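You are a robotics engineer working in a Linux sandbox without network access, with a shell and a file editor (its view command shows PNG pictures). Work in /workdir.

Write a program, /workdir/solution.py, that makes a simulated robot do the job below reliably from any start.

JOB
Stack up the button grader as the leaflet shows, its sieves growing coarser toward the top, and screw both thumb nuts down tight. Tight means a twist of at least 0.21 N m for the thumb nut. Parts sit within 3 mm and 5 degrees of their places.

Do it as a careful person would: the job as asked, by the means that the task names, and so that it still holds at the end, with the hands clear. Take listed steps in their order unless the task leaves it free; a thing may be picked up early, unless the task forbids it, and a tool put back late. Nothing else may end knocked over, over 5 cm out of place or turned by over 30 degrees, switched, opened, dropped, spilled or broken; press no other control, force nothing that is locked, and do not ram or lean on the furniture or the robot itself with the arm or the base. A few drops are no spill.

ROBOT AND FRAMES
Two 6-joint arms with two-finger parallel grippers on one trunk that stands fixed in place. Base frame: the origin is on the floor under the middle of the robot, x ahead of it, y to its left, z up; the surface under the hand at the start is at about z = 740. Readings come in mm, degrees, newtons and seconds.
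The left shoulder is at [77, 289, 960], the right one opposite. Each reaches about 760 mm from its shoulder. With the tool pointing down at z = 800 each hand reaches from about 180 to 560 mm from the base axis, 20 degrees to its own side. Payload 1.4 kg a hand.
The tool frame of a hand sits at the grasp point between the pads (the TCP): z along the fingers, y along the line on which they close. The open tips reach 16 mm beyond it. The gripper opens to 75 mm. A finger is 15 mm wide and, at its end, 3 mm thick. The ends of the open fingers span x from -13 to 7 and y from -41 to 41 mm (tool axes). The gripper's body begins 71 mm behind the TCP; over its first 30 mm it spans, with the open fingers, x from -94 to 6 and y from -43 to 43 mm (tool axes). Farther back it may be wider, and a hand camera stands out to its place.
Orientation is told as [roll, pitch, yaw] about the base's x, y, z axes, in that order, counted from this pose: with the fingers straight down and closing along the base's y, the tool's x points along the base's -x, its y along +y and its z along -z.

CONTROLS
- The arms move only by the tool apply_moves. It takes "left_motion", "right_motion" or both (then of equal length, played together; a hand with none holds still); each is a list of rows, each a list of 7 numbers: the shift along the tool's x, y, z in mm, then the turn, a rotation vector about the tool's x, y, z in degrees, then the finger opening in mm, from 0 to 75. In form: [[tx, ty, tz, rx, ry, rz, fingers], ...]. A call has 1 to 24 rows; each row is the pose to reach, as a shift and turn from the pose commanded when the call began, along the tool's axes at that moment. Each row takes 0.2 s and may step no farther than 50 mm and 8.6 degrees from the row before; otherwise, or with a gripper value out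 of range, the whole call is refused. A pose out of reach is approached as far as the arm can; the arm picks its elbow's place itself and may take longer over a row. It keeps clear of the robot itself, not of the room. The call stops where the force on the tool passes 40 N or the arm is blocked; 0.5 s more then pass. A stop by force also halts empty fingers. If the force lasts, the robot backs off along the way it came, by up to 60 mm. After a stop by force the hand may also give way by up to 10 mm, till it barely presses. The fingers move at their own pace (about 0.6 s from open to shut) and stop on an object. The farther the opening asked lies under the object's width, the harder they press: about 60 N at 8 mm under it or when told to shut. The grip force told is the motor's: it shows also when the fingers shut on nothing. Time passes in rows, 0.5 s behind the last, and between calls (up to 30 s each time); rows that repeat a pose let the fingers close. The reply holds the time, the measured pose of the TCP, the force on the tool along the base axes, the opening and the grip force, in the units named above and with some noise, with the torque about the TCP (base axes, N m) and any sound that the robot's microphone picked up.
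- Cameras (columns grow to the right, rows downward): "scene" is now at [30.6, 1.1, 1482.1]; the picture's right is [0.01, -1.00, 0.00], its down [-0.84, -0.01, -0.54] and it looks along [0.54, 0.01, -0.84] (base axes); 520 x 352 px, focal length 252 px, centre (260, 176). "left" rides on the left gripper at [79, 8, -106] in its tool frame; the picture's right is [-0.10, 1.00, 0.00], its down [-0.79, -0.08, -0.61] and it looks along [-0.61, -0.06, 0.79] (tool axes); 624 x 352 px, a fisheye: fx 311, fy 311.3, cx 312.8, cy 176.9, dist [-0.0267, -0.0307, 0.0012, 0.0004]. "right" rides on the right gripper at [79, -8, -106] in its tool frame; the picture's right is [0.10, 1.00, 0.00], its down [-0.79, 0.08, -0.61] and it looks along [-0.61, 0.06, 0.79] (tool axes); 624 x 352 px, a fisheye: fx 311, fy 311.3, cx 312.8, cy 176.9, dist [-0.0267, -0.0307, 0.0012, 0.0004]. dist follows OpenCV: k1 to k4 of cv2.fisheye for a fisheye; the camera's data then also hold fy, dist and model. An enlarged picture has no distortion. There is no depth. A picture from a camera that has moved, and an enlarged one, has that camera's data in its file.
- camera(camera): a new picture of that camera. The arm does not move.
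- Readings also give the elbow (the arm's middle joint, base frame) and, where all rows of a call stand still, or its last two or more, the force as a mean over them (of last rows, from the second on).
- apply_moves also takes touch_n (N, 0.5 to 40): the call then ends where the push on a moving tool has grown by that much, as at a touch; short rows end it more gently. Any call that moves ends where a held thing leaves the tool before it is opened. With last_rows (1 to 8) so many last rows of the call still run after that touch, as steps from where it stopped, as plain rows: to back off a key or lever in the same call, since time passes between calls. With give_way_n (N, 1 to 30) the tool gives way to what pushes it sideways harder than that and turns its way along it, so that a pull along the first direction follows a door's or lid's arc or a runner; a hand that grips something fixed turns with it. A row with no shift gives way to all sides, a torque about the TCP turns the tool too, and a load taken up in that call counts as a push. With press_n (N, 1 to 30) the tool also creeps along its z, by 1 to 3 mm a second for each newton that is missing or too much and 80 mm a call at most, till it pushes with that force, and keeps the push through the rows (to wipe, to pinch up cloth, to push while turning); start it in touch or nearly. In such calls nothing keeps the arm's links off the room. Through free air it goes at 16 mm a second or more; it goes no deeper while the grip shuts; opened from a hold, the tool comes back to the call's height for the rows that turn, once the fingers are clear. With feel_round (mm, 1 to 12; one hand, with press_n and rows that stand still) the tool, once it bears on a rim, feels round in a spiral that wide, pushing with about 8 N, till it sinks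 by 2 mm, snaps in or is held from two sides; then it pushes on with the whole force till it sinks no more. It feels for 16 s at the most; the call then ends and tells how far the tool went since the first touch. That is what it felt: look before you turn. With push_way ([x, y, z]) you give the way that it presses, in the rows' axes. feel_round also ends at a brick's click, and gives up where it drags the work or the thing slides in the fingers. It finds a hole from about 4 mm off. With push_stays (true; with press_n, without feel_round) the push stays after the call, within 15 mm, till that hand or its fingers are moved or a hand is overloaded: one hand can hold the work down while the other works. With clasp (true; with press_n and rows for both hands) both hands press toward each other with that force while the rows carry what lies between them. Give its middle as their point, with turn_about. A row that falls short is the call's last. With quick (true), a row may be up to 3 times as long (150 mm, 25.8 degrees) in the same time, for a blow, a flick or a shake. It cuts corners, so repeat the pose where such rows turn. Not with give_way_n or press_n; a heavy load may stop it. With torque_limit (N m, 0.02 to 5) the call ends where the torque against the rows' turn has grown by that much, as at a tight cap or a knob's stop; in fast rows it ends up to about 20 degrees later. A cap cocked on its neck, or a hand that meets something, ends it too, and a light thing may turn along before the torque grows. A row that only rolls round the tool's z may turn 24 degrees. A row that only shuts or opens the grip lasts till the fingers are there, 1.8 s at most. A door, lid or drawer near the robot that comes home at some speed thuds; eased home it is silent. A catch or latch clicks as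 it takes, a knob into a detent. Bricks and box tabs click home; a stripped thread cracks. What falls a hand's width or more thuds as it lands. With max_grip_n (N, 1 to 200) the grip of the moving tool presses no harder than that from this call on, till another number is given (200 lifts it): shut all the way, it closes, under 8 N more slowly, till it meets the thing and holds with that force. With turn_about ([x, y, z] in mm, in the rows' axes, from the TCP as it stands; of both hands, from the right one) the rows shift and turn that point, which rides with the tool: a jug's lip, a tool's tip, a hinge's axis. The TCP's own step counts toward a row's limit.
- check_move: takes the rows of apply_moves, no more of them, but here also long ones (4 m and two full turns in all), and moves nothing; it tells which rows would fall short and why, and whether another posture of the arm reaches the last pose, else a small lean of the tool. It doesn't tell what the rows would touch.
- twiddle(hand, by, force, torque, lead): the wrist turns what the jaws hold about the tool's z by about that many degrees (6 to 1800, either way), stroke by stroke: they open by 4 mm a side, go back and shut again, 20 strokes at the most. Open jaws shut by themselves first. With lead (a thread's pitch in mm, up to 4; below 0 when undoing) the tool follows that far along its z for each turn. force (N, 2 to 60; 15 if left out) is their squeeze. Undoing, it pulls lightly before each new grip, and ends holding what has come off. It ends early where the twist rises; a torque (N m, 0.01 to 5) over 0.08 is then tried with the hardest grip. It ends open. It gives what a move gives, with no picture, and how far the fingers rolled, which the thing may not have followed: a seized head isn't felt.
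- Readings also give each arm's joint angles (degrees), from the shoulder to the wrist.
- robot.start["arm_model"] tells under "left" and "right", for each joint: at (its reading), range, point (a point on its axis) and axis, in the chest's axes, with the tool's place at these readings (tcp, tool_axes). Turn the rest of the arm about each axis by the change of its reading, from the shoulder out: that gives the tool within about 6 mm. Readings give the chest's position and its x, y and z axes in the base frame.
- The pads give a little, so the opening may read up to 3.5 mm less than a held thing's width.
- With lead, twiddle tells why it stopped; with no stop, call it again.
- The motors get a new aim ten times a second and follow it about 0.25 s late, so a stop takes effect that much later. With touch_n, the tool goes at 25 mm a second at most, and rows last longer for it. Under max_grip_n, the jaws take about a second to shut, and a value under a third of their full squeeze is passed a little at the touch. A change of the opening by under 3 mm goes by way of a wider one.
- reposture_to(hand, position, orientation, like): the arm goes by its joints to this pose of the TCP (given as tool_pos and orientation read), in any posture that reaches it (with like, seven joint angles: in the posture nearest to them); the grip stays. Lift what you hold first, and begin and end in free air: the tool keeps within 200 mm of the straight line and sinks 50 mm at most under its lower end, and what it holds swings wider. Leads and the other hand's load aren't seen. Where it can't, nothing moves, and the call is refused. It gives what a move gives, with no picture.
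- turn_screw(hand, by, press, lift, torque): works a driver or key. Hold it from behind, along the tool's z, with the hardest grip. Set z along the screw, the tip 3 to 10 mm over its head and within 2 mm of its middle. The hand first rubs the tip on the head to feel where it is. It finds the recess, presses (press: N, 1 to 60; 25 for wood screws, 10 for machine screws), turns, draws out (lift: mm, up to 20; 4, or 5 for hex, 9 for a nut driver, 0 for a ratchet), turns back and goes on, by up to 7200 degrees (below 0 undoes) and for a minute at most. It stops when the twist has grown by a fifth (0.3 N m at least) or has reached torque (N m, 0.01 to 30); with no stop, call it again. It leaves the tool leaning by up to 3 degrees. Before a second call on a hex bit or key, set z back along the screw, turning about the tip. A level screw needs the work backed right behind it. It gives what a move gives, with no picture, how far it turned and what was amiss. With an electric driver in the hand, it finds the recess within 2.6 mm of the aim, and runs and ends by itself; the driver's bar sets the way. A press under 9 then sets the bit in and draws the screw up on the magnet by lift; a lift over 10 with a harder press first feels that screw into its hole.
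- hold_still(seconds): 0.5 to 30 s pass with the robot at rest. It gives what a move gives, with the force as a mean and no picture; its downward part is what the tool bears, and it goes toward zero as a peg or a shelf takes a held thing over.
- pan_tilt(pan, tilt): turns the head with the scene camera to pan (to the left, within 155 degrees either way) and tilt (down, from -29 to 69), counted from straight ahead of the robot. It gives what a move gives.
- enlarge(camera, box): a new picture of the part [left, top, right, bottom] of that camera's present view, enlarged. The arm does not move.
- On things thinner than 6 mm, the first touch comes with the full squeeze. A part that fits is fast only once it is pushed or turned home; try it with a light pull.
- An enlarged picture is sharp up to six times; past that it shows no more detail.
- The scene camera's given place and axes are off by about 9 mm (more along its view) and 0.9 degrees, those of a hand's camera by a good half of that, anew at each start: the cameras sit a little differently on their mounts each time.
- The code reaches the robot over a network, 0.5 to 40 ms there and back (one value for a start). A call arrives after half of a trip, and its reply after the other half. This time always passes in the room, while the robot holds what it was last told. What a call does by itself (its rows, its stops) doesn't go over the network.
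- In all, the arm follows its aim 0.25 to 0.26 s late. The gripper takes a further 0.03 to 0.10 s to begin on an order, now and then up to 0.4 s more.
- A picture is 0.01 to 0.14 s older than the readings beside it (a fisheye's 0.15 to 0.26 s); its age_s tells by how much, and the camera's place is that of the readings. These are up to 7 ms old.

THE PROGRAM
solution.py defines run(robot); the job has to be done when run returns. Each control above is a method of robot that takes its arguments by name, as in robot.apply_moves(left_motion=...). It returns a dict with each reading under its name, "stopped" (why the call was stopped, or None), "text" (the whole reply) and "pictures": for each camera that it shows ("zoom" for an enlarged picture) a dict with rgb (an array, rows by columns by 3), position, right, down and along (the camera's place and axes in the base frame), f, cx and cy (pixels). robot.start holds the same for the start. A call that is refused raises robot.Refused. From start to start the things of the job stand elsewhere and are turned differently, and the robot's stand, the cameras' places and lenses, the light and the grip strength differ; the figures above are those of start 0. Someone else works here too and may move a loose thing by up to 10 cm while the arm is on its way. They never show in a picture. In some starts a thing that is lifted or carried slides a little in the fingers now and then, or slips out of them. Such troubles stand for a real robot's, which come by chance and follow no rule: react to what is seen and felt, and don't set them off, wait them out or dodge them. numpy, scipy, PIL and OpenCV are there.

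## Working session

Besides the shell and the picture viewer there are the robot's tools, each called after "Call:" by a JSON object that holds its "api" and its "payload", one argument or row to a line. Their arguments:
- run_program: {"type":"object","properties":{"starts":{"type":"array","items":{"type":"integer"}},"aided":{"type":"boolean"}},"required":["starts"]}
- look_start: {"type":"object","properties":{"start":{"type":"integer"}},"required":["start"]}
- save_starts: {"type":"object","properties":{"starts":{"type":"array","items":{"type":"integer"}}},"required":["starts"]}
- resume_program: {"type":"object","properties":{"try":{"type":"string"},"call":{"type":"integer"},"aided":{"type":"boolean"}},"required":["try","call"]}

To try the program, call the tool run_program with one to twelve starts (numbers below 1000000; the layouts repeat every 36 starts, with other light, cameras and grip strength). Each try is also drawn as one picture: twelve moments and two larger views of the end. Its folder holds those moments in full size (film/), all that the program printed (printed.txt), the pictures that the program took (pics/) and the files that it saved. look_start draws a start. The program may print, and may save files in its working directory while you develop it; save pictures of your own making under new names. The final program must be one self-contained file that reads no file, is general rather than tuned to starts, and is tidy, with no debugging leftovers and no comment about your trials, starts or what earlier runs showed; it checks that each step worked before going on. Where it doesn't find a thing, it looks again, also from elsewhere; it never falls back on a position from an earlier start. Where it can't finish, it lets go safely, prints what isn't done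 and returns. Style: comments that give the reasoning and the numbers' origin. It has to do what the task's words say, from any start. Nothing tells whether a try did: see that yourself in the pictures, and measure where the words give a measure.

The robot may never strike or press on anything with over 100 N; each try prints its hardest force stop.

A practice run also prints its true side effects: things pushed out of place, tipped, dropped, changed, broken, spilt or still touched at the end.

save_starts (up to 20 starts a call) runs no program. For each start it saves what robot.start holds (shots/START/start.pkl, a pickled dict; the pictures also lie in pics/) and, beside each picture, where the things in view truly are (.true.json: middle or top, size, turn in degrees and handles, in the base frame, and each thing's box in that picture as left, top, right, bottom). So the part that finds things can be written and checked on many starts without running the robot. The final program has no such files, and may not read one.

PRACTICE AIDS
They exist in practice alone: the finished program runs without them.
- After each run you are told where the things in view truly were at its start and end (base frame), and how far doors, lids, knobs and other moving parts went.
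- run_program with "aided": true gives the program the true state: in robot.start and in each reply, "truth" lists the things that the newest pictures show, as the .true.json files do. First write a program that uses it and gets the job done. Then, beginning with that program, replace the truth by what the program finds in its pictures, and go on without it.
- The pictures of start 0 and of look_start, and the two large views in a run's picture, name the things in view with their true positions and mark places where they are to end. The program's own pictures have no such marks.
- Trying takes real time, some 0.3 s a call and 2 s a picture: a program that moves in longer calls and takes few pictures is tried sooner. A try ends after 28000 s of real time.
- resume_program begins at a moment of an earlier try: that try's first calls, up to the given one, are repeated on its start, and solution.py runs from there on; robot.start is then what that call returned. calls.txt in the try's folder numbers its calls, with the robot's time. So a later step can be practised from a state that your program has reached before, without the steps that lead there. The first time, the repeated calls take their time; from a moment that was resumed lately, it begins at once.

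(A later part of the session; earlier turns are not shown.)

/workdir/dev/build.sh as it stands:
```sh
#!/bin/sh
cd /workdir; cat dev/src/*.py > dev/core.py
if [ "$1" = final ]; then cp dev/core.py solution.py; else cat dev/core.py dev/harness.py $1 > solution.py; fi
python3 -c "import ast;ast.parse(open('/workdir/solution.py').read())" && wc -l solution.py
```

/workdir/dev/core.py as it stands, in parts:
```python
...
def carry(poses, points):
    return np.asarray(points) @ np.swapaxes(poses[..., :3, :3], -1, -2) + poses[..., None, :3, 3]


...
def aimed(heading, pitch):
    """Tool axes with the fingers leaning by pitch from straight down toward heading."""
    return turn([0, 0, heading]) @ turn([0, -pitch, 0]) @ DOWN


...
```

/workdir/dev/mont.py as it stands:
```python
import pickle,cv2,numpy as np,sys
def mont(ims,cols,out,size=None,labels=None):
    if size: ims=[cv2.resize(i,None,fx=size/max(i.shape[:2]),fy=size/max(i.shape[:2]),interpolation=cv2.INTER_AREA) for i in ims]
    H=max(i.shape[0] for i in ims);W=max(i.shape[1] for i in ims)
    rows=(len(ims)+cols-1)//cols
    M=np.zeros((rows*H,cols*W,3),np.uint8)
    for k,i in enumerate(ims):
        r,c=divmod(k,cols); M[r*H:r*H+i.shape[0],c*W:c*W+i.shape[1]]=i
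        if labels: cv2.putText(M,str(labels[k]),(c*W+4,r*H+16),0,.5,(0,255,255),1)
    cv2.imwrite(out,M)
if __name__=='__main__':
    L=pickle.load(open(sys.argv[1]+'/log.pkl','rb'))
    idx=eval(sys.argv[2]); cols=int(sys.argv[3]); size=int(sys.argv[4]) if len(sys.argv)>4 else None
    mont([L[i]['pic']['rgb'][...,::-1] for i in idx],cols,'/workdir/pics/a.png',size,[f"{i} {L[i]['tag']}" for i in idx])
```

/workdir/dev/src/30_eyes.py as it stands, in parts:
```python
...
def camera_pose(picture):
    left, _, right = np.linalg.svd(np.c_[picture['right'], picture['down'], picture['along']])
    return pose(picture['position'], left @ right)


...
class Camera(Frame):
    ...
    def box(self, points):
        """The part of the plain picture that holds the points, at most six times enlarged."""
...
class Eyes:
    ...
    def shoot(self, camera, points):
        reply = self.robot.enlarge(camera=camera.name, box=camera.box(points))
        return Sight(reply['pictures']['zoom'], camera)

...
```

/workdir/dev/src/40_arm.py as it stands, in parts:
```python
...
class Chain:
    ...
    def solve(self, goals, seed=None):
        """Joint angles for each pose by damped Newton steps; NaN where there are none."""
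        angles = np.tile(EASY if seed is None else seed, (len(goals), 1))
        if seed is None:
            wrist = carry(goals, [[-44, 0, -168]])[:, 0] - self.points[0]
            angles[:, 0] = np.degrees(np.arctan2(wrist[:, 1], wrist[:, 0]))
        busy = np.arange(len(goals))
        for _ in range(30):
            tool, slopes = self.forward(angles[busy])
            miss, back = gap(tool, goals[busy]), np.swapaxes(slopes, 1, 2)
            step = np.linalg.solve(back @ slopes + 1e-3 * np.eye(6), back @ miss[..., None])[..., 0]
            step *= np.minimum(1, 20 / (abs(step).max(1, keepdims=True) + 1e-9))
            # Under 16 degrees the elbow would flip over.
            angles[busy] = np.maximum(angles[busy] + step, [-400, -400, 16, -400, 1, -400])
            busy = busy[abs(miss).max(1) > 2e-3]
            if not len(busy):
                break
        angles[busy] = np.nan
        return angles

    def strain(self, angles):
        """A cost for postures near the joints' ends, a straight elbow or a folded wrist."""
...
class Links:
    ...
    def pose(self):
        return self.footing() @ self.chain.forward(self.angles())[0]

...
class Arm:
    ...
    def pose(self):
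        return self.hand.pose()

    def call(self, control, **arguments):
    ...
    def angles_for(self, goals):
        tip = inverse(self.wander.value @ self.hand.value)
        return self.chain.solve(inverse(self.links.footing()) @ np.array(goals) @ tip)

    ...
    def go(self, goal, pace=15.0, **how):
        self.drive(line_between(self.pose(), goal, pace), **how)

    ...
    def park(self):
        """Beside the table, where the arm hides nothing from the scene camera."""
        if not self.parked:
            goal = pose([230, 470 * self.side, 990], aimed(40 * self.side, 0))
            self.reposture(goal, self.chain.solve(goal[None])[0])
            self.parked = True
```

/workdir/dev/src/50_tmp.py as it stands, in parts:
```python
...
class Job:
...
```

Call:
{"api": "run_program", "payload": {
  "starts": [1,6,14],
  "aided": true
}}

```text
start 1: the program ran to its end; ended at 12 s after 25 calls; force stops 0; side effects: none; picture: runs/011_start1/film.png
truly, at the start (base frame, mm): grader base middle [532.0, -98.0, 828.0], turned 140.0 degrees; catch pan middle [346.0, -291.0, 755.0], turned -175.0 degrees; pink sieve middle [635.0, 102.0, 755.0], turned -90.0 degrees; teal sieve middle [477.0, -308.0, 755.0], turned -90.0 degrees; orange sieve middle [316.0, 118.0, 755.0], turned -157.0 degrees; purple sieve middle [633.0, -293.0, 755.0], turned -50.0 degrees; grader lid middle [469.0, 133.0, 757.0], turned -65.0 degrees; clamp bar middle [386.0, -82.0, 746.0], turned -96.0 degrees; collar middle [470.0, 28.0, 745.0], turned 91.0 degrees; collar middle [253.0, -186.0, 745.0], turned 146.0 degrees; thumb nut middle [320.0, -50.0, 750.0], turned -73.0 degrees; thumb nut middle [316.0, -116.0, 750.0], turned -121.0 degrees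; teal box left front ear middle [354.0, -421.0, 741.0], turned to -0.0 degrees (shut 90.0, open 0.0); teal box left side middle [443.0, -421.0, 741.0], turned to 0.0 degrees (shut 90.0, open 0.0); teal box left back ear middle [529.0, -421.0, 741.0], turned to 0.0 degrees (shut 90.0, open 0.0); blue t-shirt middle [399.0, 360.0, 762.0], its own corners (two of the hem, then the upper outer ends) [[373.0, 376.0, 741.0], [416.0, 328.0, 776.0], [413.0, 280.0, 773.0], [363.0, 461.0, 746.0]], the middle of its top edge [502.0, 298.0, 744.0], 25% lying open
truly, at the end (base frame, mm): grader base middle [532.0, -98.0, 828.0], turned 140.0 degrees; catch pan middle [346.0, -291.0, 755.0], turned -175.0 degrees; pink sieve middle [635.0, 102.0, 755.0], turned -90.0 degrees; teal sieve middle [477.0, -308.0, 755.0], turned -90.0 degrees; orange sieve middle [316.0, 118.0, 755.0], turned -157.0 degrees; purple sieve middle [633.0, -293.0, 755.0], turned -50.0 degrees; grader lid middle [469.0, 133.0, 757.0], turned -65.0 degrees; clamp bar middle [386.0, -82.0, 746.0], turned -96.0 degrees; collar middle [470.0, 28.0, 745.0], turned 91.0 degrees; collar middle [253.0, -186.0, 745.0], turned 146.0 degrees; thumb nut middle [320.0, -50.0, 750.0], turned -73.0 degrees; thumb nut middle [316.0, -116.0, 750.0], turned -121.0 degrees; blue t-shirt middle [399.0, 360.0, 762.0], its own corners (two of the hem, then the upper outer ends) [[373.0, 376.0, 741.0], [416.0, 328.0, 776.0], [413.0, 280.0, 773.0], [363.0, 461.0, 746.0]], the middle of its top edge [502.0, 298.0, 744.0], 25% lying open; teal box inner wall middle [305.0, -550.0, 741.0], turned to -0.0 degrees (shut 90.0, open 0.0); teal box wall top middle [331.0, -550.0, 741.0], turned to -0.0 degrees (shut 90.0, open 0.0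); teal box left front ear middle [354.0, -421.0, 741.0], turned to -0.0 degrees (shut 90.0, open 0.0)
truly, parts that move: teal box left front ear turns from 90 (shut) to 0 (open) degrees: -0 at the start, -0 to -0 on the way, -0 at the end; teal box left side turns from 90 (shut) to 0 (open) degrees: 0 at the start, 0 to 0 on the way, 0 at the end; teal box left back ear turns from 90 (shut) to 0 (open) degrees: 0 at the start, 0 to 0 on the way, 0 at the end; teal box inner wall turns from 90 (shut) to 0 (open) degrees: -0 at the start, -0 to -0 on the way, -0 at the end; teal box wall top turns from 90 (shut) to 0 (open) degrees: -0 at the start, -0 to -0 on the way, -0 at the end; teal box front wall turns from 90 (shut) to 0 (open) degrees: -0 at the start, -0 to -0 on the way, -0 at the end
outlines(sight, things)}
                        ~~~~~~~~~~^^
  File "solution.py", line 508, in score
    self.search(2)
    ~~~~~~~~~~~^^^
  File "solution.py", line 490, in search
    tones = sample(self.sight.image, lines, cv2.INTER_CUBIC)
  File "solution.py", line 372, in sample
    return cv2.remap(layer, pixels[..., 0], pixels[..., 1], blend, borderMode=border)
           ~~~~~~~~~^^^^^^^^^^^^^^^^^^^^^^^^^^^^^^^^^^^^^^^^^^^^^^^^^^^^^^^^^^^^^^^^^
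cv2.error: OpenCV(4.12.0) /io/opencv/modules/imgproc/src/imgwarp.cpp:1703: error: (-215:Assertion failed) !_map1.empty() in function 'remap'

start 6: the program ran to its end; ended at 40 s after 47 calls; force stops 0; side effects: none; picture: runs/011_start6/film.png
truly, at the start (base frame, mm): grader base middle [551.0, 104.0, 828.0], turned -94.0 degrees; catch pan middle [389.0, -118.0, 755.0], turned -89.0 degrees; pink sieve middle [678.0, 277.0, 755.0], turned -8.0 degrees; teal sieve middle [525.0, -72.0, 755.0], turned -92.0 degrees; orange sieve middle [389.0, 269.0, 755.0], turned -128.0 degrees; purple sieve middle [673.0, -113.0, 755.0], turned -140.0 degrees; grader lid middle [555.0, 281.0, 757.0], turned -92.0 degrees; clamp bar middle [427.0, 85.0, 746.0], turned -99.0 degrees; collar middle [503.0, -173.0, 745.0], turned 56.0 degrees; collar middle [359.0, 44.0, 745.0], turned -176.0 degrees; thumb nut middle [349.0, 138.0, 750.0], turned -89.0 degrees; thumb nut middle [670.0, 113.0, 750.0], turned 53.0 degrees; teal box left front ear middle [404.0, -271.0, 741.0], turned to -0.0 degrees (shut 90.0, open 0.0); teal box left side middle [493.0, -271.0, 741.0], turned to 0.0 degrees (shut 90.0, open 0.0); blue t-shirt middle [449.0, 510.0, 762.0], its own corners (two of the hem, then the upper outer ends) [[423.0, 526.0, 741.0], [466.0, 478.0, 776.0], [463.0, 430.0, 773.0], [413.0, 611.0, 746.0]], the middle of its top edge [552.0, 448.0, 744.0], 25% lying open; teal box inner wall middle [355.0, -400.0, 741.0], turned to -0.0 degrees (shut 90.0, open 0.0)
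truly, at the end (base frame, mm): grader base middle [551.0, 104.0, 828.0], turned -94.0 degrees; catch pan middle [389.0, -118.0, 755.0], turned -89.0 degrees; pink sieve middle [678.0, 277.0, 755.0], turned -8.0 degrees; teal sieve middle [525.0, -72.0, 755.0], turned -92.0 degrees; orange sieve middle [389.0, 269.0, 755.0], turned -128.0 degrees; purple sieve middle [673.0, -113.0, 755.0], turned -140.0 degrees; grader lid middle [555.0, 281.0, 757.0], turned -92.0 degrees; clamp bar middle [427.0, 85.0, 746.0], turned -99.0 degrees; collar middle [503.0, -173.0, 745.0], turned 56.0 degrees; collar middle [359.0, 44.0, 745.0], turned -176.0 degrees; thumb nut middle [349.0, 138.0, 750.0], turned -89.0 degrees; thumb nut middle [670.0, 113.0, 750.0], turned 53.0 degrees; teal box left front ear middle [404.0, -271.0, 741.0], turned to -0.0 degrees (shut 90.0, open 0.0); teal box left side middle [493.0, -271.0, 741.0], turned to 0.0 degrees (shut 90.0, open 0.0); teal box left back ear middle [579.0, -271.0, 741.0], turned to 0.0 degrees (shut 90.0, open 0.0); teal box front wall middle [406.0, -400.0, 741.0], turned to -0.0 degrees (shut 90.0, open 0.0)
truly, parts that move: teal box left front ear turns from 90 (shut) to 0 (open) degrees: -0 at the start, -0 to -0 on the way, -0 at the end; teal box left side turns from 90 (shut) to 0 (open) degrees: 0 at the start, 0 to 0 on the way, 0 at the end; teal box inner wall turns from 90 (shut) to 0 (open) degrees: -0 at the start, -0 to -0 on the way, -0 at the end; teal box wall top turns from 90 (shut) to 0 (open) degrees: -0 at the start, -0 to -0 on the way, -0 at the end; teal box right front ear turns from 90 (shut) to 0 (open) degrees: -0 at the start, -0 to -0 on the way, -0 at the end; teal box front wall turns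 from 90 (shut) to 0 (open) degrees: -0 at the start, -0 to -0 on the way, -0 at the end; teal box left back ear turns from 90 (shut) to 0 (open) degrees: 0 at the start, 0 to 0 on the way, 0 at the end
      ~~~~^^^^^^^^^^^^
  File "solution.py", line 1020, in run
    Job(robot).do()
    ~~~~~~~~~~~~~^^
  File "solution.py", line 1010, in do
    arm.go(pose([x, s * y, 960], aimed(s * heading, pitch)), 30)
    ~~~~~~^^^^^^^^^^^^^^^^^^^^^^^^^^^^^^^^^^^^^^^^^^^^^^^^^^^^^^
  File "solution.py", line 962, in go
    self.drive(line_between(self.pose(), goal, pace), **how)
    ~~~~~~~~~~^^^^^^^^^^^^^^^^^^^^^^^^^^^^^^^^^^^^^^^^^^^^^^
  File "solution.py", line 932, in drive
    raise Trouble(f'a pose is out of the {self.name} arm\'s reach')
<run_path>.Trouble: a pose is out of the right arm's reach

start 14: the program ran to its end; ended at 11 s after 29 calls; force stops 0; side effects: none; picture: runs/011_start14/film.png
truly, at the start (base frame, mm): grader base middle [559.0, 108.0, 828.0], turned -5.0 degrees; catch pan middle [340.0, -60.0, 755.0], turned -90.0 degrees; pink sieve middle [564.0, 276.0, 755.0], turned -94.0 degrees; teal sieve middle [469.0, -60.0, 755.0], turned 84.0 degrees; orange sieve middle [325.0, 403.0, 755.0], turned -175.0 degrees; purple sieve middle [605.0, -57.0, 755.0], turned -86.0 degrees; grader lid middle [437.0, 273.0, 757.0], turned -95.0 degrees; clamp bar middle [401.0, 100.0, 746.0], turned 98.0 degrees; collar middle [327.0, 125.0, 745.0], turned -177.0 degrees; collar middle [322.0, -160.0, 745.0], turned 20.0 degrees; thumb nut middle [323.0, 241.0, 750.0], turned 22.0 degrees; thumb nut middle [320.0, 78.0, 750.0], turned -110.0 degrees; teal box left front ear middle [354.0, -221.0, 741.0], turned to -0.0 degrees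 (shut 90.0, open 0.0); teal box left side middle [443.0, -221.0, 741.0], turned to 0.0 degrees (shut 90.0, open 0.0); teal box inner wall middle [305.0, -350.0, 741.0], turned to -0.0 degrees (shut 90.0, open 0.0); teal box wall top middle [331.0, -350.0, 741.0], turned to -0.0 degrees (shut 90.0, open 0.0)
truly, at the end (base frame, mm): grader base middle [559.0, 108.0, 828.0], turned -5.0 degrees; catch pan middle [340.0, -60.0, 755.0], turned -90.0 degrees; pink sieve middle [564.0, 276.0, 755.0], turned -94.0 degrees; teal sieve middle [469.0, -60.0, 755.0], turned 84.0 degrees; orange sieve middle [325.0, 403.0, 755.0], turned -175.0 degrees; purple sieve middle [605.0, -57.0, 755.0], turned -86.0 degrees; grader lid middle [437.0, 273.0, 757.0], turned -95.0 degrees; clamp bar middle [401.0, 100.0, 746.0], turned 98.0 degrees; collar middle [327.0, 125.0, 745.0], turned -177.0 degrees; collar middle [322.0, -160.0, 745.0], turned 20.0 degrees; thumb nut middle [323.0, 241.0, 750.0], turned 22.0 degrees; thumb nut middle [320.0, 78.0, 750.0], turned -110.0 degrees; teal box right front ear middle [354.0, -479.0, 741.0], turned to -0.0 degrees (shut 90.0, open 0.0); orange button case middle [335.0, -585.0, 750.0], turned -86.0 degrees; teal box inner wall middle [305.0, -350.0, 741.0], turned to -0.0 degrees (shut 90.0, open 0.0); teal box wall top middle [331.0, -350.0, 741.0], turned to -0.0 degrees (shut 90.0, open 0.0)
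truly, parts that move: teal box left front ear turns from 90 (shut) to 0 (open) degrees: -0 at the start, -0 to -0 on the way, -0 at the end; teal box left side turns from 90 (shut) to 0 (open) degrees: 0 at the start, 0 to 0 on the way, 0 at the end; teal box inner wall turns from 90 (shut) to 0 (open) degrees: -0 at the start, -0 to -0 on the way, -0 at the end; teal box wall top turns from 90 (shut) to 0 (open) degrees: -0 at the start, -0 to -0 on the way, -0 at the end; teal box right front ear turns from 90 (shut) to 0 (open) degrees: -0 at the start, -0 to -0 on the way, -0 at the end
outlines(sight, things)}
                        ~~~~~~~~~~^^
  File "solution.py", line 508, in score
    self.search(2)
    ~~~~~~~~~~~^^^
  File "solution.py", line 490, in search
    tones = sample(self.sight.image, lines, cv2.INTER_CUBIC)
  File "solution.py", line 372, in sample
    return cv2.remap(layer, pixels[..., 0], pixels[..., 1], blend, borderMode=border)
           ~~~~~~~~~^^^^^^^^^^^^^^^^^^^^^^^^^^^^^^^^^^^^^^^^^^^^^^^^^^^^^^^^^^^^^^^^^
cv2.error: OpenCV(4.12.0) /io/opencv/modules/imgproc/src/imgwarp.cpp:1703: error: (-215:Assertion failed) !_map1.empty() in function 'remap'
```

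```bash
cd /workdir; ls dev/src runs | tail -22; for s in 6 1 14; do echo == $s; cut -c1-230 runs/011_start$s/notes.txt | grep -v '^ *[~^]' | head -48; done
```

```text
10_geometry.py
20_belief.py
30_eyes.py
40_arm.py
50_tmp.py

runs:
002_start0
003_start0
004_start0
005_start0
006_start3
006_start6
006_start9
007_start0
007_start15
008_start5
009_start1
010_start1
011_start1
011_start14
011_start6
== 6
[11 4s]   fit p8.1 scene f=1439 lid=0.85
[12 4s]   fit p9.1 scene f=891 base=0.93
[13 4s]   fit p10.1 scene f=1439 clam=1.00
[14 4s]   fit p11.1 scene f=1439 catc=0.99
[15 4s]   fit p12.1 scene f=1439 pink=0.98
[16 4s]   fit p13.1 scene f=1439 teal=0.62
[17 4s]   fit p14.1 scene f=1439 oran=0.86
[18 4s]   fit p15.1 scene f=1439 purp=0.94
[19 4s]   fit p16.1 scene f=1439 thum=0.96
[20 4s]   fit p17.1 scene f=1439 thum=0.93
[21 4s]   fit p18.1 scene f=1439 coll=1.00
[22 4s]   fit p19.1 scene f=1439 coll=0.44
[23 4s]   fit p20.1 scene f=1441 coll=0.14
[24 4s]   fit p21.1 scene f=1441 coll=0.27
[25 4s]   fit p22.1 scene f=1439 coll=0.55
[25 4s] found []
[25 4s]   err base(-14.3,-10.0,-0.5) catc(-17.3,-8.0,0.5) pink(-12.8,-10.7,0.5) teal(-18.4,-9.7,0.5) oran(-12.3,-7.6,0.5) purp(-17.5,-11.1,0.5) lid(-12.7,-9.2,0.5) clam(-14.3,-8.9,0.0) coll(-17.6,-9.8,0.0) coll(-105.1,138.7,-0.0) 
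[28 11s]   fit p23.1 left f=486 base=0.95 pink=0.85 teal=0.28 oran=0.89 lid=0.61 clam=0.96 thum=0.95 thum=1.00 hand=0.47
[28 11s]   fit p23.2 left f=486 base=0.94 pink=1.00 oran=0.89 lid=0.54 clam=0.96 thum=0.95 thum=1.00
[28 11s]   err base(-14.0,-9.8,-0.5) catc(-17.1,-7.8,0.5) pink(-12.4,-10.6,0.5) teal(-18.2,-9.5,0.5) oran(-12.0,-7.5,0.5) purp(-17.2,-11.0,0.5) lid(-12.3,-9.1,0.5) clam(-14.0,-8.8,0.0) coll(-17.4,-9.6,0.0) coll(-104.8,138.9,-0.0) 
[31 15s]   fit p24.1 left f=486 base=1.00 catc=1.00 teal=0.56 purp=1.00 clam=1.00 coll=1.00 hand=0.93
[31 15s]   err base(-13.8,-10.1,-0.5) catc(-17.5,-7.6,0.5) pink(-11.7,-11.3,0.5) teal(-18.0,-9.9,0.5) oran(-11.3,-7.3,0.5) purp(-17.4,-11.7,0.5) lid(-11.5,-9.4,0.5) clam(-13.8,-8.7,0.0) coll(-18.0,-9.8,-0.0) coll(-104.3,139.4,0.0)
[34 20s]   fit p25.1 left f=486 base=0.76 pink=1.00 lid=0.92 thum=1.00 hand=0.12
[34 20s]   fit p25.2 left f=486 base=0.78 pink=1.00 lid=0.90 thum=1.00
[34 20s]   err base(-13.9,-10.0,-0.5) catc(-17.2,-7.8,0.5) pink(-12.1,-10.9,0.5) teal(-17.8,-9.8,0.5) oran(-11.8,-7.5,0.5) purp(-17.1,-11.4,0.5) lid(-12.0,-9.3,0.5) clam(-13.9,-8.8,0.0) coll(-17.5,-9.8,-0.0) coll(-104.6,138.9,-0.0
[37 25s]   fit p26.1 left f=486 base=1.00 catc=1.00 teal=0.95 purp=0.97 clam=1.00 coll=0.94 hand=0.94
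[37 25s]   err base(-13.8,-10.1,-0.5) catc(-17.1,-7.9,0.5) pink(-12.0,-10.9,0.5) teal(-16.8,-9.9,0.5) oran(-11.8,-7.7,0.5) purp(-16.7,-11.4,0.5) lid(-11.9,-9.3,0.5) clam(-13.8,-8.9,0.0) coll(-17.3,-9.9,-0.0) coll(-104.6,138.8,-0.0
[41 31s]   fit p27.1 right f=486 base=0.75 catc=0.96 teal=0.91 purp=0.84 clam=1.00 coll=1.00 hand=0.41
[41 31s]   fit p27.2 right f=486 base=0.70 catc=0.94 teal=0.82 purp=0.88 clam=1.00 coll=1.00
[41 31s]   err base(-13.3,-9.9,-0.5) catc(-16.4,-7.9,0.5) pink(-11.7,-10.6,0.5) teal(-15.9,-9.9,0.5) oran(-11.5,-7.7,0.5) purp(-15.9,-11.1,0.5) lid(-11.7,-9.1,0.5) clam(-13.3,-8.9,0.0) coll(-16.5,-9.8,0.0) coll(-104.2,138.6,0.0) t
[44 35s]   fit p28.1 right f=486 base=0.90 pink=0.73 teal=0.85 oran=0.86 purp=0.50 lid=0.62 clam=1.00 thum=0.91 thum=0.83 hand=0.53
[44 35s]   err base(-13.2,-9.6,-0.5) catc(-15.9,-7.8,0.5) pink(-11.7,-10.2,0.5) teal(-15.5,-9.7,0.5) oran(-11.4,-7.5,0.5) purp(-15.5,-10.7,0.5) lid(-11.7,-8.8,0.5) clam(-13.2,-8.8,0.0) coll(-16.0,-9.6,0.0) coll(-104.1,138.6,0.0) t
[47 40s]   fit p29.1 right f=486 teal=1.00 purp=0.90 coll=1.00 hand=0.70
[47 40s]   err base(-13.1,-9.5,-0.5) catc(-15.6,-8.0,0.5) pink(-11.9,-9.9,0.5) teal(-15.2,-9.6,0.5) oran(-11.7,-7.6,0.5) purp(-15.2,-10.4,0.5) lid(-11.9,-8.7,0.5) clam(-13.1,-8.8,0.0) coll(-15.6,-9.5,-0.0) coll(-104.2,138.3,-0.0) 
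[47 40s] Traceback (most recent call last):
  File "solution.py", line 1076, in run
    try: _run(Spy(robot))
  File "solution.py", line 1020, in run
    Job(robot).do()
  File "solution.py", line 1010, in do
    arm.go(pose([x, s * y, 960], aimed(s * heading, pitch)), 30)
  File "solution.py", line 962, in go
    self.drive(line_between(self.pose(), goal, pace), **how)
  File "solution.py", line 932, in drive
    raise Trouble(f'a pose is out of the {self.name} arm\'s reach')
<run_path>.Trouble: a pose is out of the right arm's reach

[47 40s] cpu 6.24 pictures 29
== 1
[11 4s]   fit p8.1 scene f=1488 lid=0.85
[12 4s]   fit p9.1 scene f=709 base=1.00
[13 4s]   fit p10.1 scene f=1487 clam=1.00
[14 4s]   fit p11.1 scene f=1487 catc=0.99
[15 4s]   fit p12.1 scene f=1488 pink=0.99
[16 4s]   fit p13.1 scene f=1487 teal=0.59
[17 4s]   fit p14.1 scene f=1487 oran=0.88
[18 4s]   fit p15.1 scene f=1488 purp=0.92
[19 4s]   fit p16.1 scene f=1488 thum=0.97
[20 4s]   fit p17.1 scene f=1488 thum=1.00
[21 4s]   fit p18.1 scene f=1487 coll=0.73
[22 4s]   fit p19.1 scene f=1487 coll=0.91
[22 4s] found []
[22 4s]   err base(4.7,18.8,-0.5) catc(6.7,16.2,0.5) pink(1.9,20.1,0.5) teal(5.7,20.1,0.5) oran(2.3,15.8,0.5) purp(7.2,20.8,0.5) lid(1.7,18.2,0.5) clam(4.5,17.0,0.0) coll(-239.9,154.8,-0.0) coll(2.7,18.3,0.0) thum(4.5,16.7,0.5) th
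[25 12s] Traceback (most recent call last):
  File "solution.py", line 1076, in run
    try: _run(Spy(robot))
  File "solution.py", line 1020, in run
    Job(robot).do()
  File "solution.py", line 1014, in do
    self.eyes.study(sight, extra=[arm.hand])
  File "solution.py", line 625, in study
    scores = self.absorb(sight, things)
  File "solution.py", line 1061, in absorb
    sc = _absorb(self, sight, things)
  File "solution.py", line 607, in absorb
    return {line.thing: line.score() for line in self.outlines(sight, things)}
  File "solution.py", line 508, in score
    self.search(2)
  File "solution.py", line 490, in search
    tones = sample(self.sight.image, lines, cv2.INTER_CUBIC)
  File "solution.py", line 372, in sample
    return cv2.remap(layer, pixels[..., 0], pixels[..., 1], blend, borderMode=border)
cv2.error: OpenCV(4.12.0) /io/opencv/modules/imgproc/src/imgwarp.cpp:1703: error: (-215:Assertion failed) !_map1.empty() in function 'remap'


[25 12s] cpu 3.05 pictures 20
== 14
[11 4s]   fit p8.1 scene f=1365 lid=0.85
[12 4s]   fit p9.1 scene f=888 base=1.00
[13 4s]   fit p10.1 scene f=1367 clam=1.00
[14 4s]   fit p11.1 scene f=1365 catc=1.00
[15 4s]   fit p12.1 scene f=1365 pink=0.92
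[16 4s]   fit p13.1 scene f=1367 teal=0.33
[17 4s]   fit p14.1 scene f=1367 teal=0.23
[18 4s]   fit p15.1 scene f=1367 teal=0.32
[19 4s]   fit p16.1 scene f=1365 teal=0.53
[20 4s]   fit p17.1 scene f=1365 oran=0.94
[21 4s]   fit p18.1 scene f=1365 purp=0.92
[22 4s]   fit p19.1 scene f=1365 thum=1.00
[23 4s]   fit p20.1 scene f=1365 thum=1.00
[24 4s]   fit p21.1 scene f=1365 coll=0.24
[25 4s]   fit p22.1 scene f=1365 coll=0.55
[26 4s]   fit p23.1 scene f=1365 coll=1.00
[26 4s] found []
[26 4s]   err base(-9.3,11.6,-0.5) catc(-7.3,8.6,0.5) pink(-11.9,11.5,0.5) teal(120.0,-351.0,0.5) oran(-13.0,8.5,0.5) purp(-7.2,11.9,0.5) lid(-11.2,10.1,0.5) clam(-9.3,10.1,0.0) coll(-165.2,380.5,0.0) coll(-9.6,8.8,-0.0) thum(-11.
[29 11s] Traceback (most recent call last):
  File "solution.py", line 1076, in run
    try: _run(Spy(robot))
  File "solution.py", line 1020, in run
    Job(robot).do()
  File "solution.py", line 1014, in do
    self.eyes.study(sight, extra=[arm.hand])
  File "solution.py", line 625, in study
    scores = self.absorb(sight, things)
  File "solution.py", line 1061, in absorb
    sc = _absorb(self, sight, things)
  File "solution.py", line 607, in absorb
    return {line.thing: line.score() for line in self.outlines(sight, things)}
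  File "solution.py", line 508, in score
    self.search(2)
  File "solution.py", line 490, in search
    tones = sample(self.sight.image, lines, cv2.INTER_CUBIC)
  File "solution.py", line 372, in sample
    return cv2.remap(layer, pixels[..., 0], pixels[..., 1], blend, borderMode=border)
cv2.error: OpenCV(4.12.0) /io/opencv/modules/imgproc/src/imgwarp.cpp:1703: error: (-215:Assertion failed) !_map1.empty() in function 'remap'


[29 11s] cpu 3.2 pictures 24
```

```bash
cd /workdir/dev; python3 - <<'EOF'
import cv2
from mont import mont
L=[(6,13),(6,19),(6,22),(14,13),(14,14),(14,16),(14,21),(14,22),(1,18)]
mont([cv2.imread(f'../runs/011_start{s}/fit/{i}.1.jpg') for s,i in L],3,'../pics/a.png',400,L)
mont([cv2.imread(f'../runs/011_start6/fit/{i}.1.jpg') for i in (23,25,27,28)],2,'../pics/b.png',624)
EOF
```

```text
(no output)
```

View /workdir/pics/a.png

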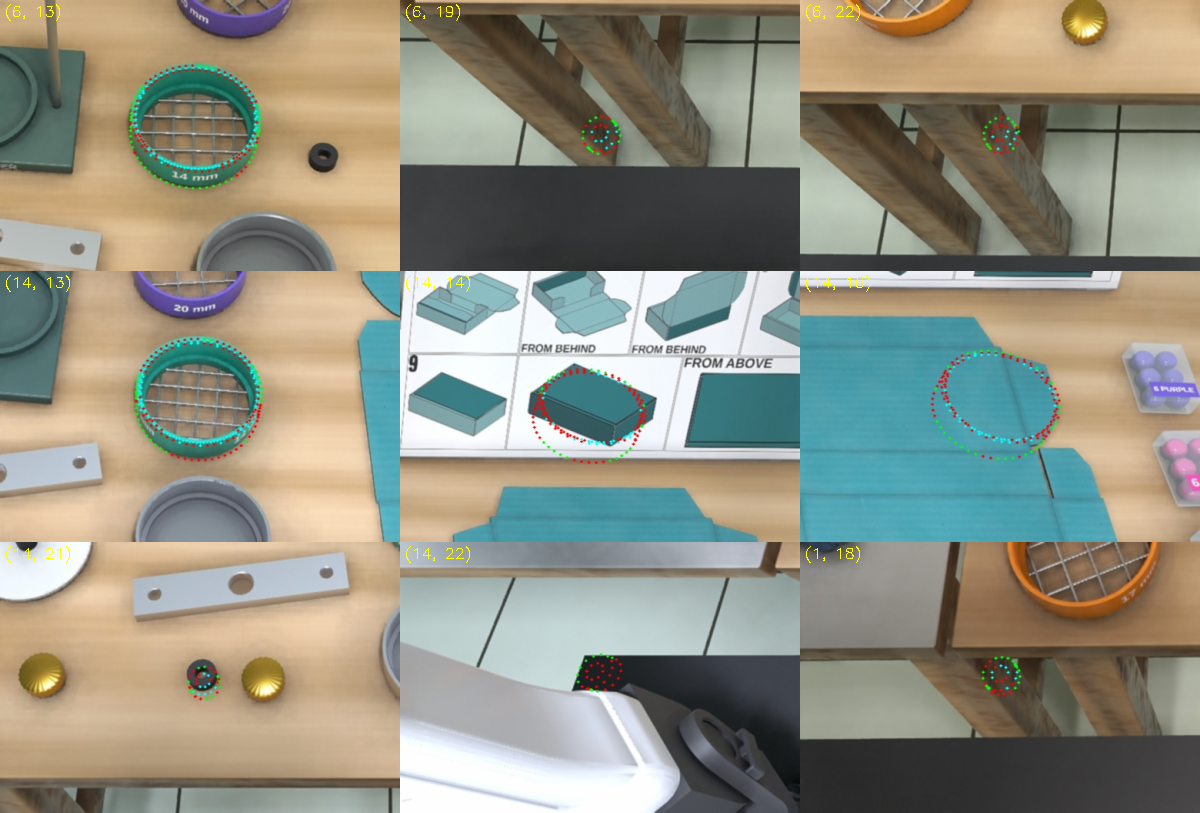

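View /workdir/pics/b.png

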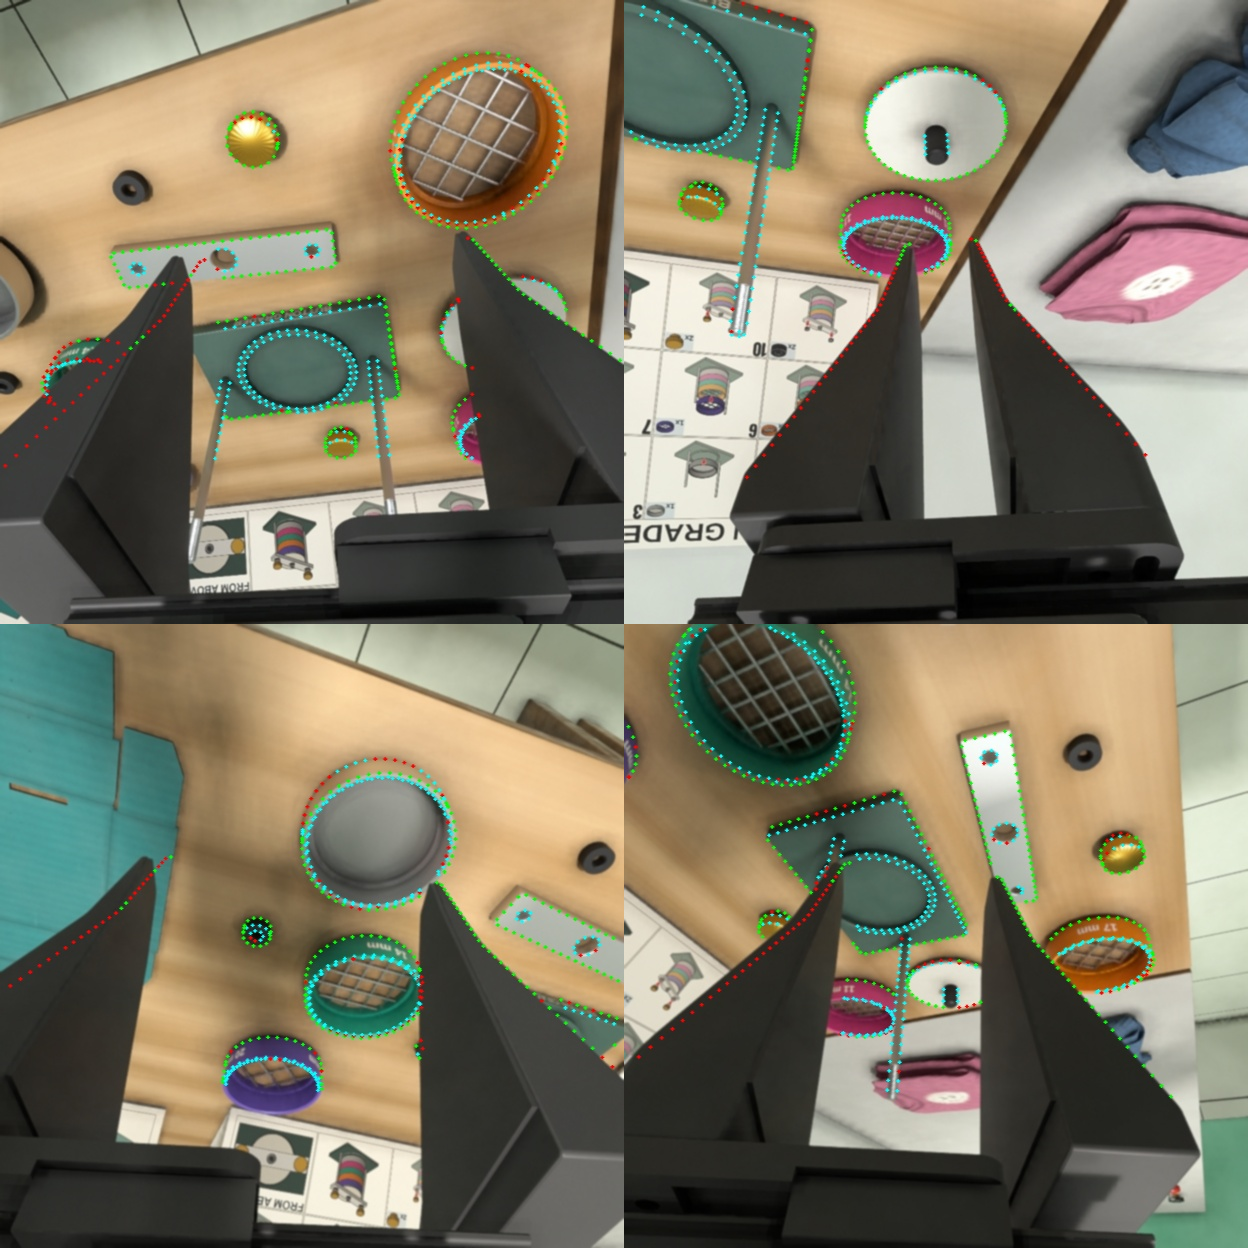

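```bash
cd /workdir/dev; cat > x_rec.py <<'EOF'

VIEWS=((330, 200, -5, 0, 75), (390, 90, -65, 12, 40), (400, 200, 15, 20, 15), (340, 90, -30, -8, 55))
def _run(robot):
    j=Job(robot)
    for arm in j.arms: arm.park()
    robot.pan_tilt(pan=0, tilt=60)
    robot.camera(camera='scene')
    for r in range(4):
        for c in range(5):
            x=260+(c-2)*82;y=165+(r-1.5)*54
            robot.enlarge(camera='scene',box=[x-43.3,y-29.3,x+43.3,y+29.3])
    for arm in j.arms:
        s=arm.side
        for (x, y, heading, pitch, width) in VIEWS:
            arm.opening = width
            arm.go(pose([x, s * y, 960], aimed(s * heading, pitch)), 30)
            arm.call('hold_still', seconds=0.5)
            j.eyes.shoot(arm.camera, carry(arm.camera.pose(), [(-.62, -.62, 1), (.62, .62, 1)]))
        arm.park()
EOF
./build.sh dev/x_rec.py; cd ..; python3 - <<'EOF'
import pickle,numpy as np,solution as S
class R:
    start=pickle.load(open('shots/0/start.pkl','rb'))
j=S.Job(R())
for a in j.arms:
    s=a.side;g=np.array([S.pose([x,s*y,960],S.aimed(s*h,p)) for x,y,h,p,w in S.VIEWS]);q=a.angles_for(g);print(q,a.chain.strain(q))
st,L=pickle.load(open('runs/011_start6/log.pkl','rb'))
p=L[3][2]['pictures']['scene'];c=S.Camera(j.belief,'scene',p,None,S.camera_pose(p),[1]*6)
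print(c.box([(x,y,740) for x in (200,760) for y in (-480,480)]),c.box([(200,0,740),(760,0,740)]))
EOF
```

```text
1099 solution.py
[[ 18.13  13.85  94.23  72.78  89.71  13.13]
 [ 32.86  26.25  76.44  67.87  83.16 -31.49]
 [ 17.58  11.42  96.78  55.63 100.35  31.07]
 [ 35.52  36.86  63.01  88.84  88.71   5.39]] [0.59 0.27 0.05  inf]
[[ 18.13  13.85  94.23  72.78  89.72  13.13]
 [ 32.86  26.23  76.46  67.85  83.17 -31.49]
 [ 17.58  11.42  96.78  55.62 100.35  31.07]
 [ 35.52  36.85  63.    88.83  88.71   5.39]] [0.58 0.26 0.05  inf]
[101.58649137794316, 112.20879876261817, 418.8296046401904, 248.47071820244088] [216.88097947179014, 112.34404798563756, 303.5476461384568, 248.21144303177434]
```

```bash
cd /workdir/dev; sed -i 's/angles\[:, 0\] = np.degrees(np.arctan2(wrist\[:, 1\], wrist\[:, 0\]))/angles[:, 0] = self.axes[0, 2] * np.degrees(np.arctan2(wrist[:, 1], wrist[:, 0]))/' src/40_arm.py
sed -i 's/(340, 90, -30, -8, 55)/(300, 110, -35, 0, 55)/; s/y=165+/y=176+/' x_rec.py; ./build.sh dev/x_rec.py
```

```text
1099 solution.py
```

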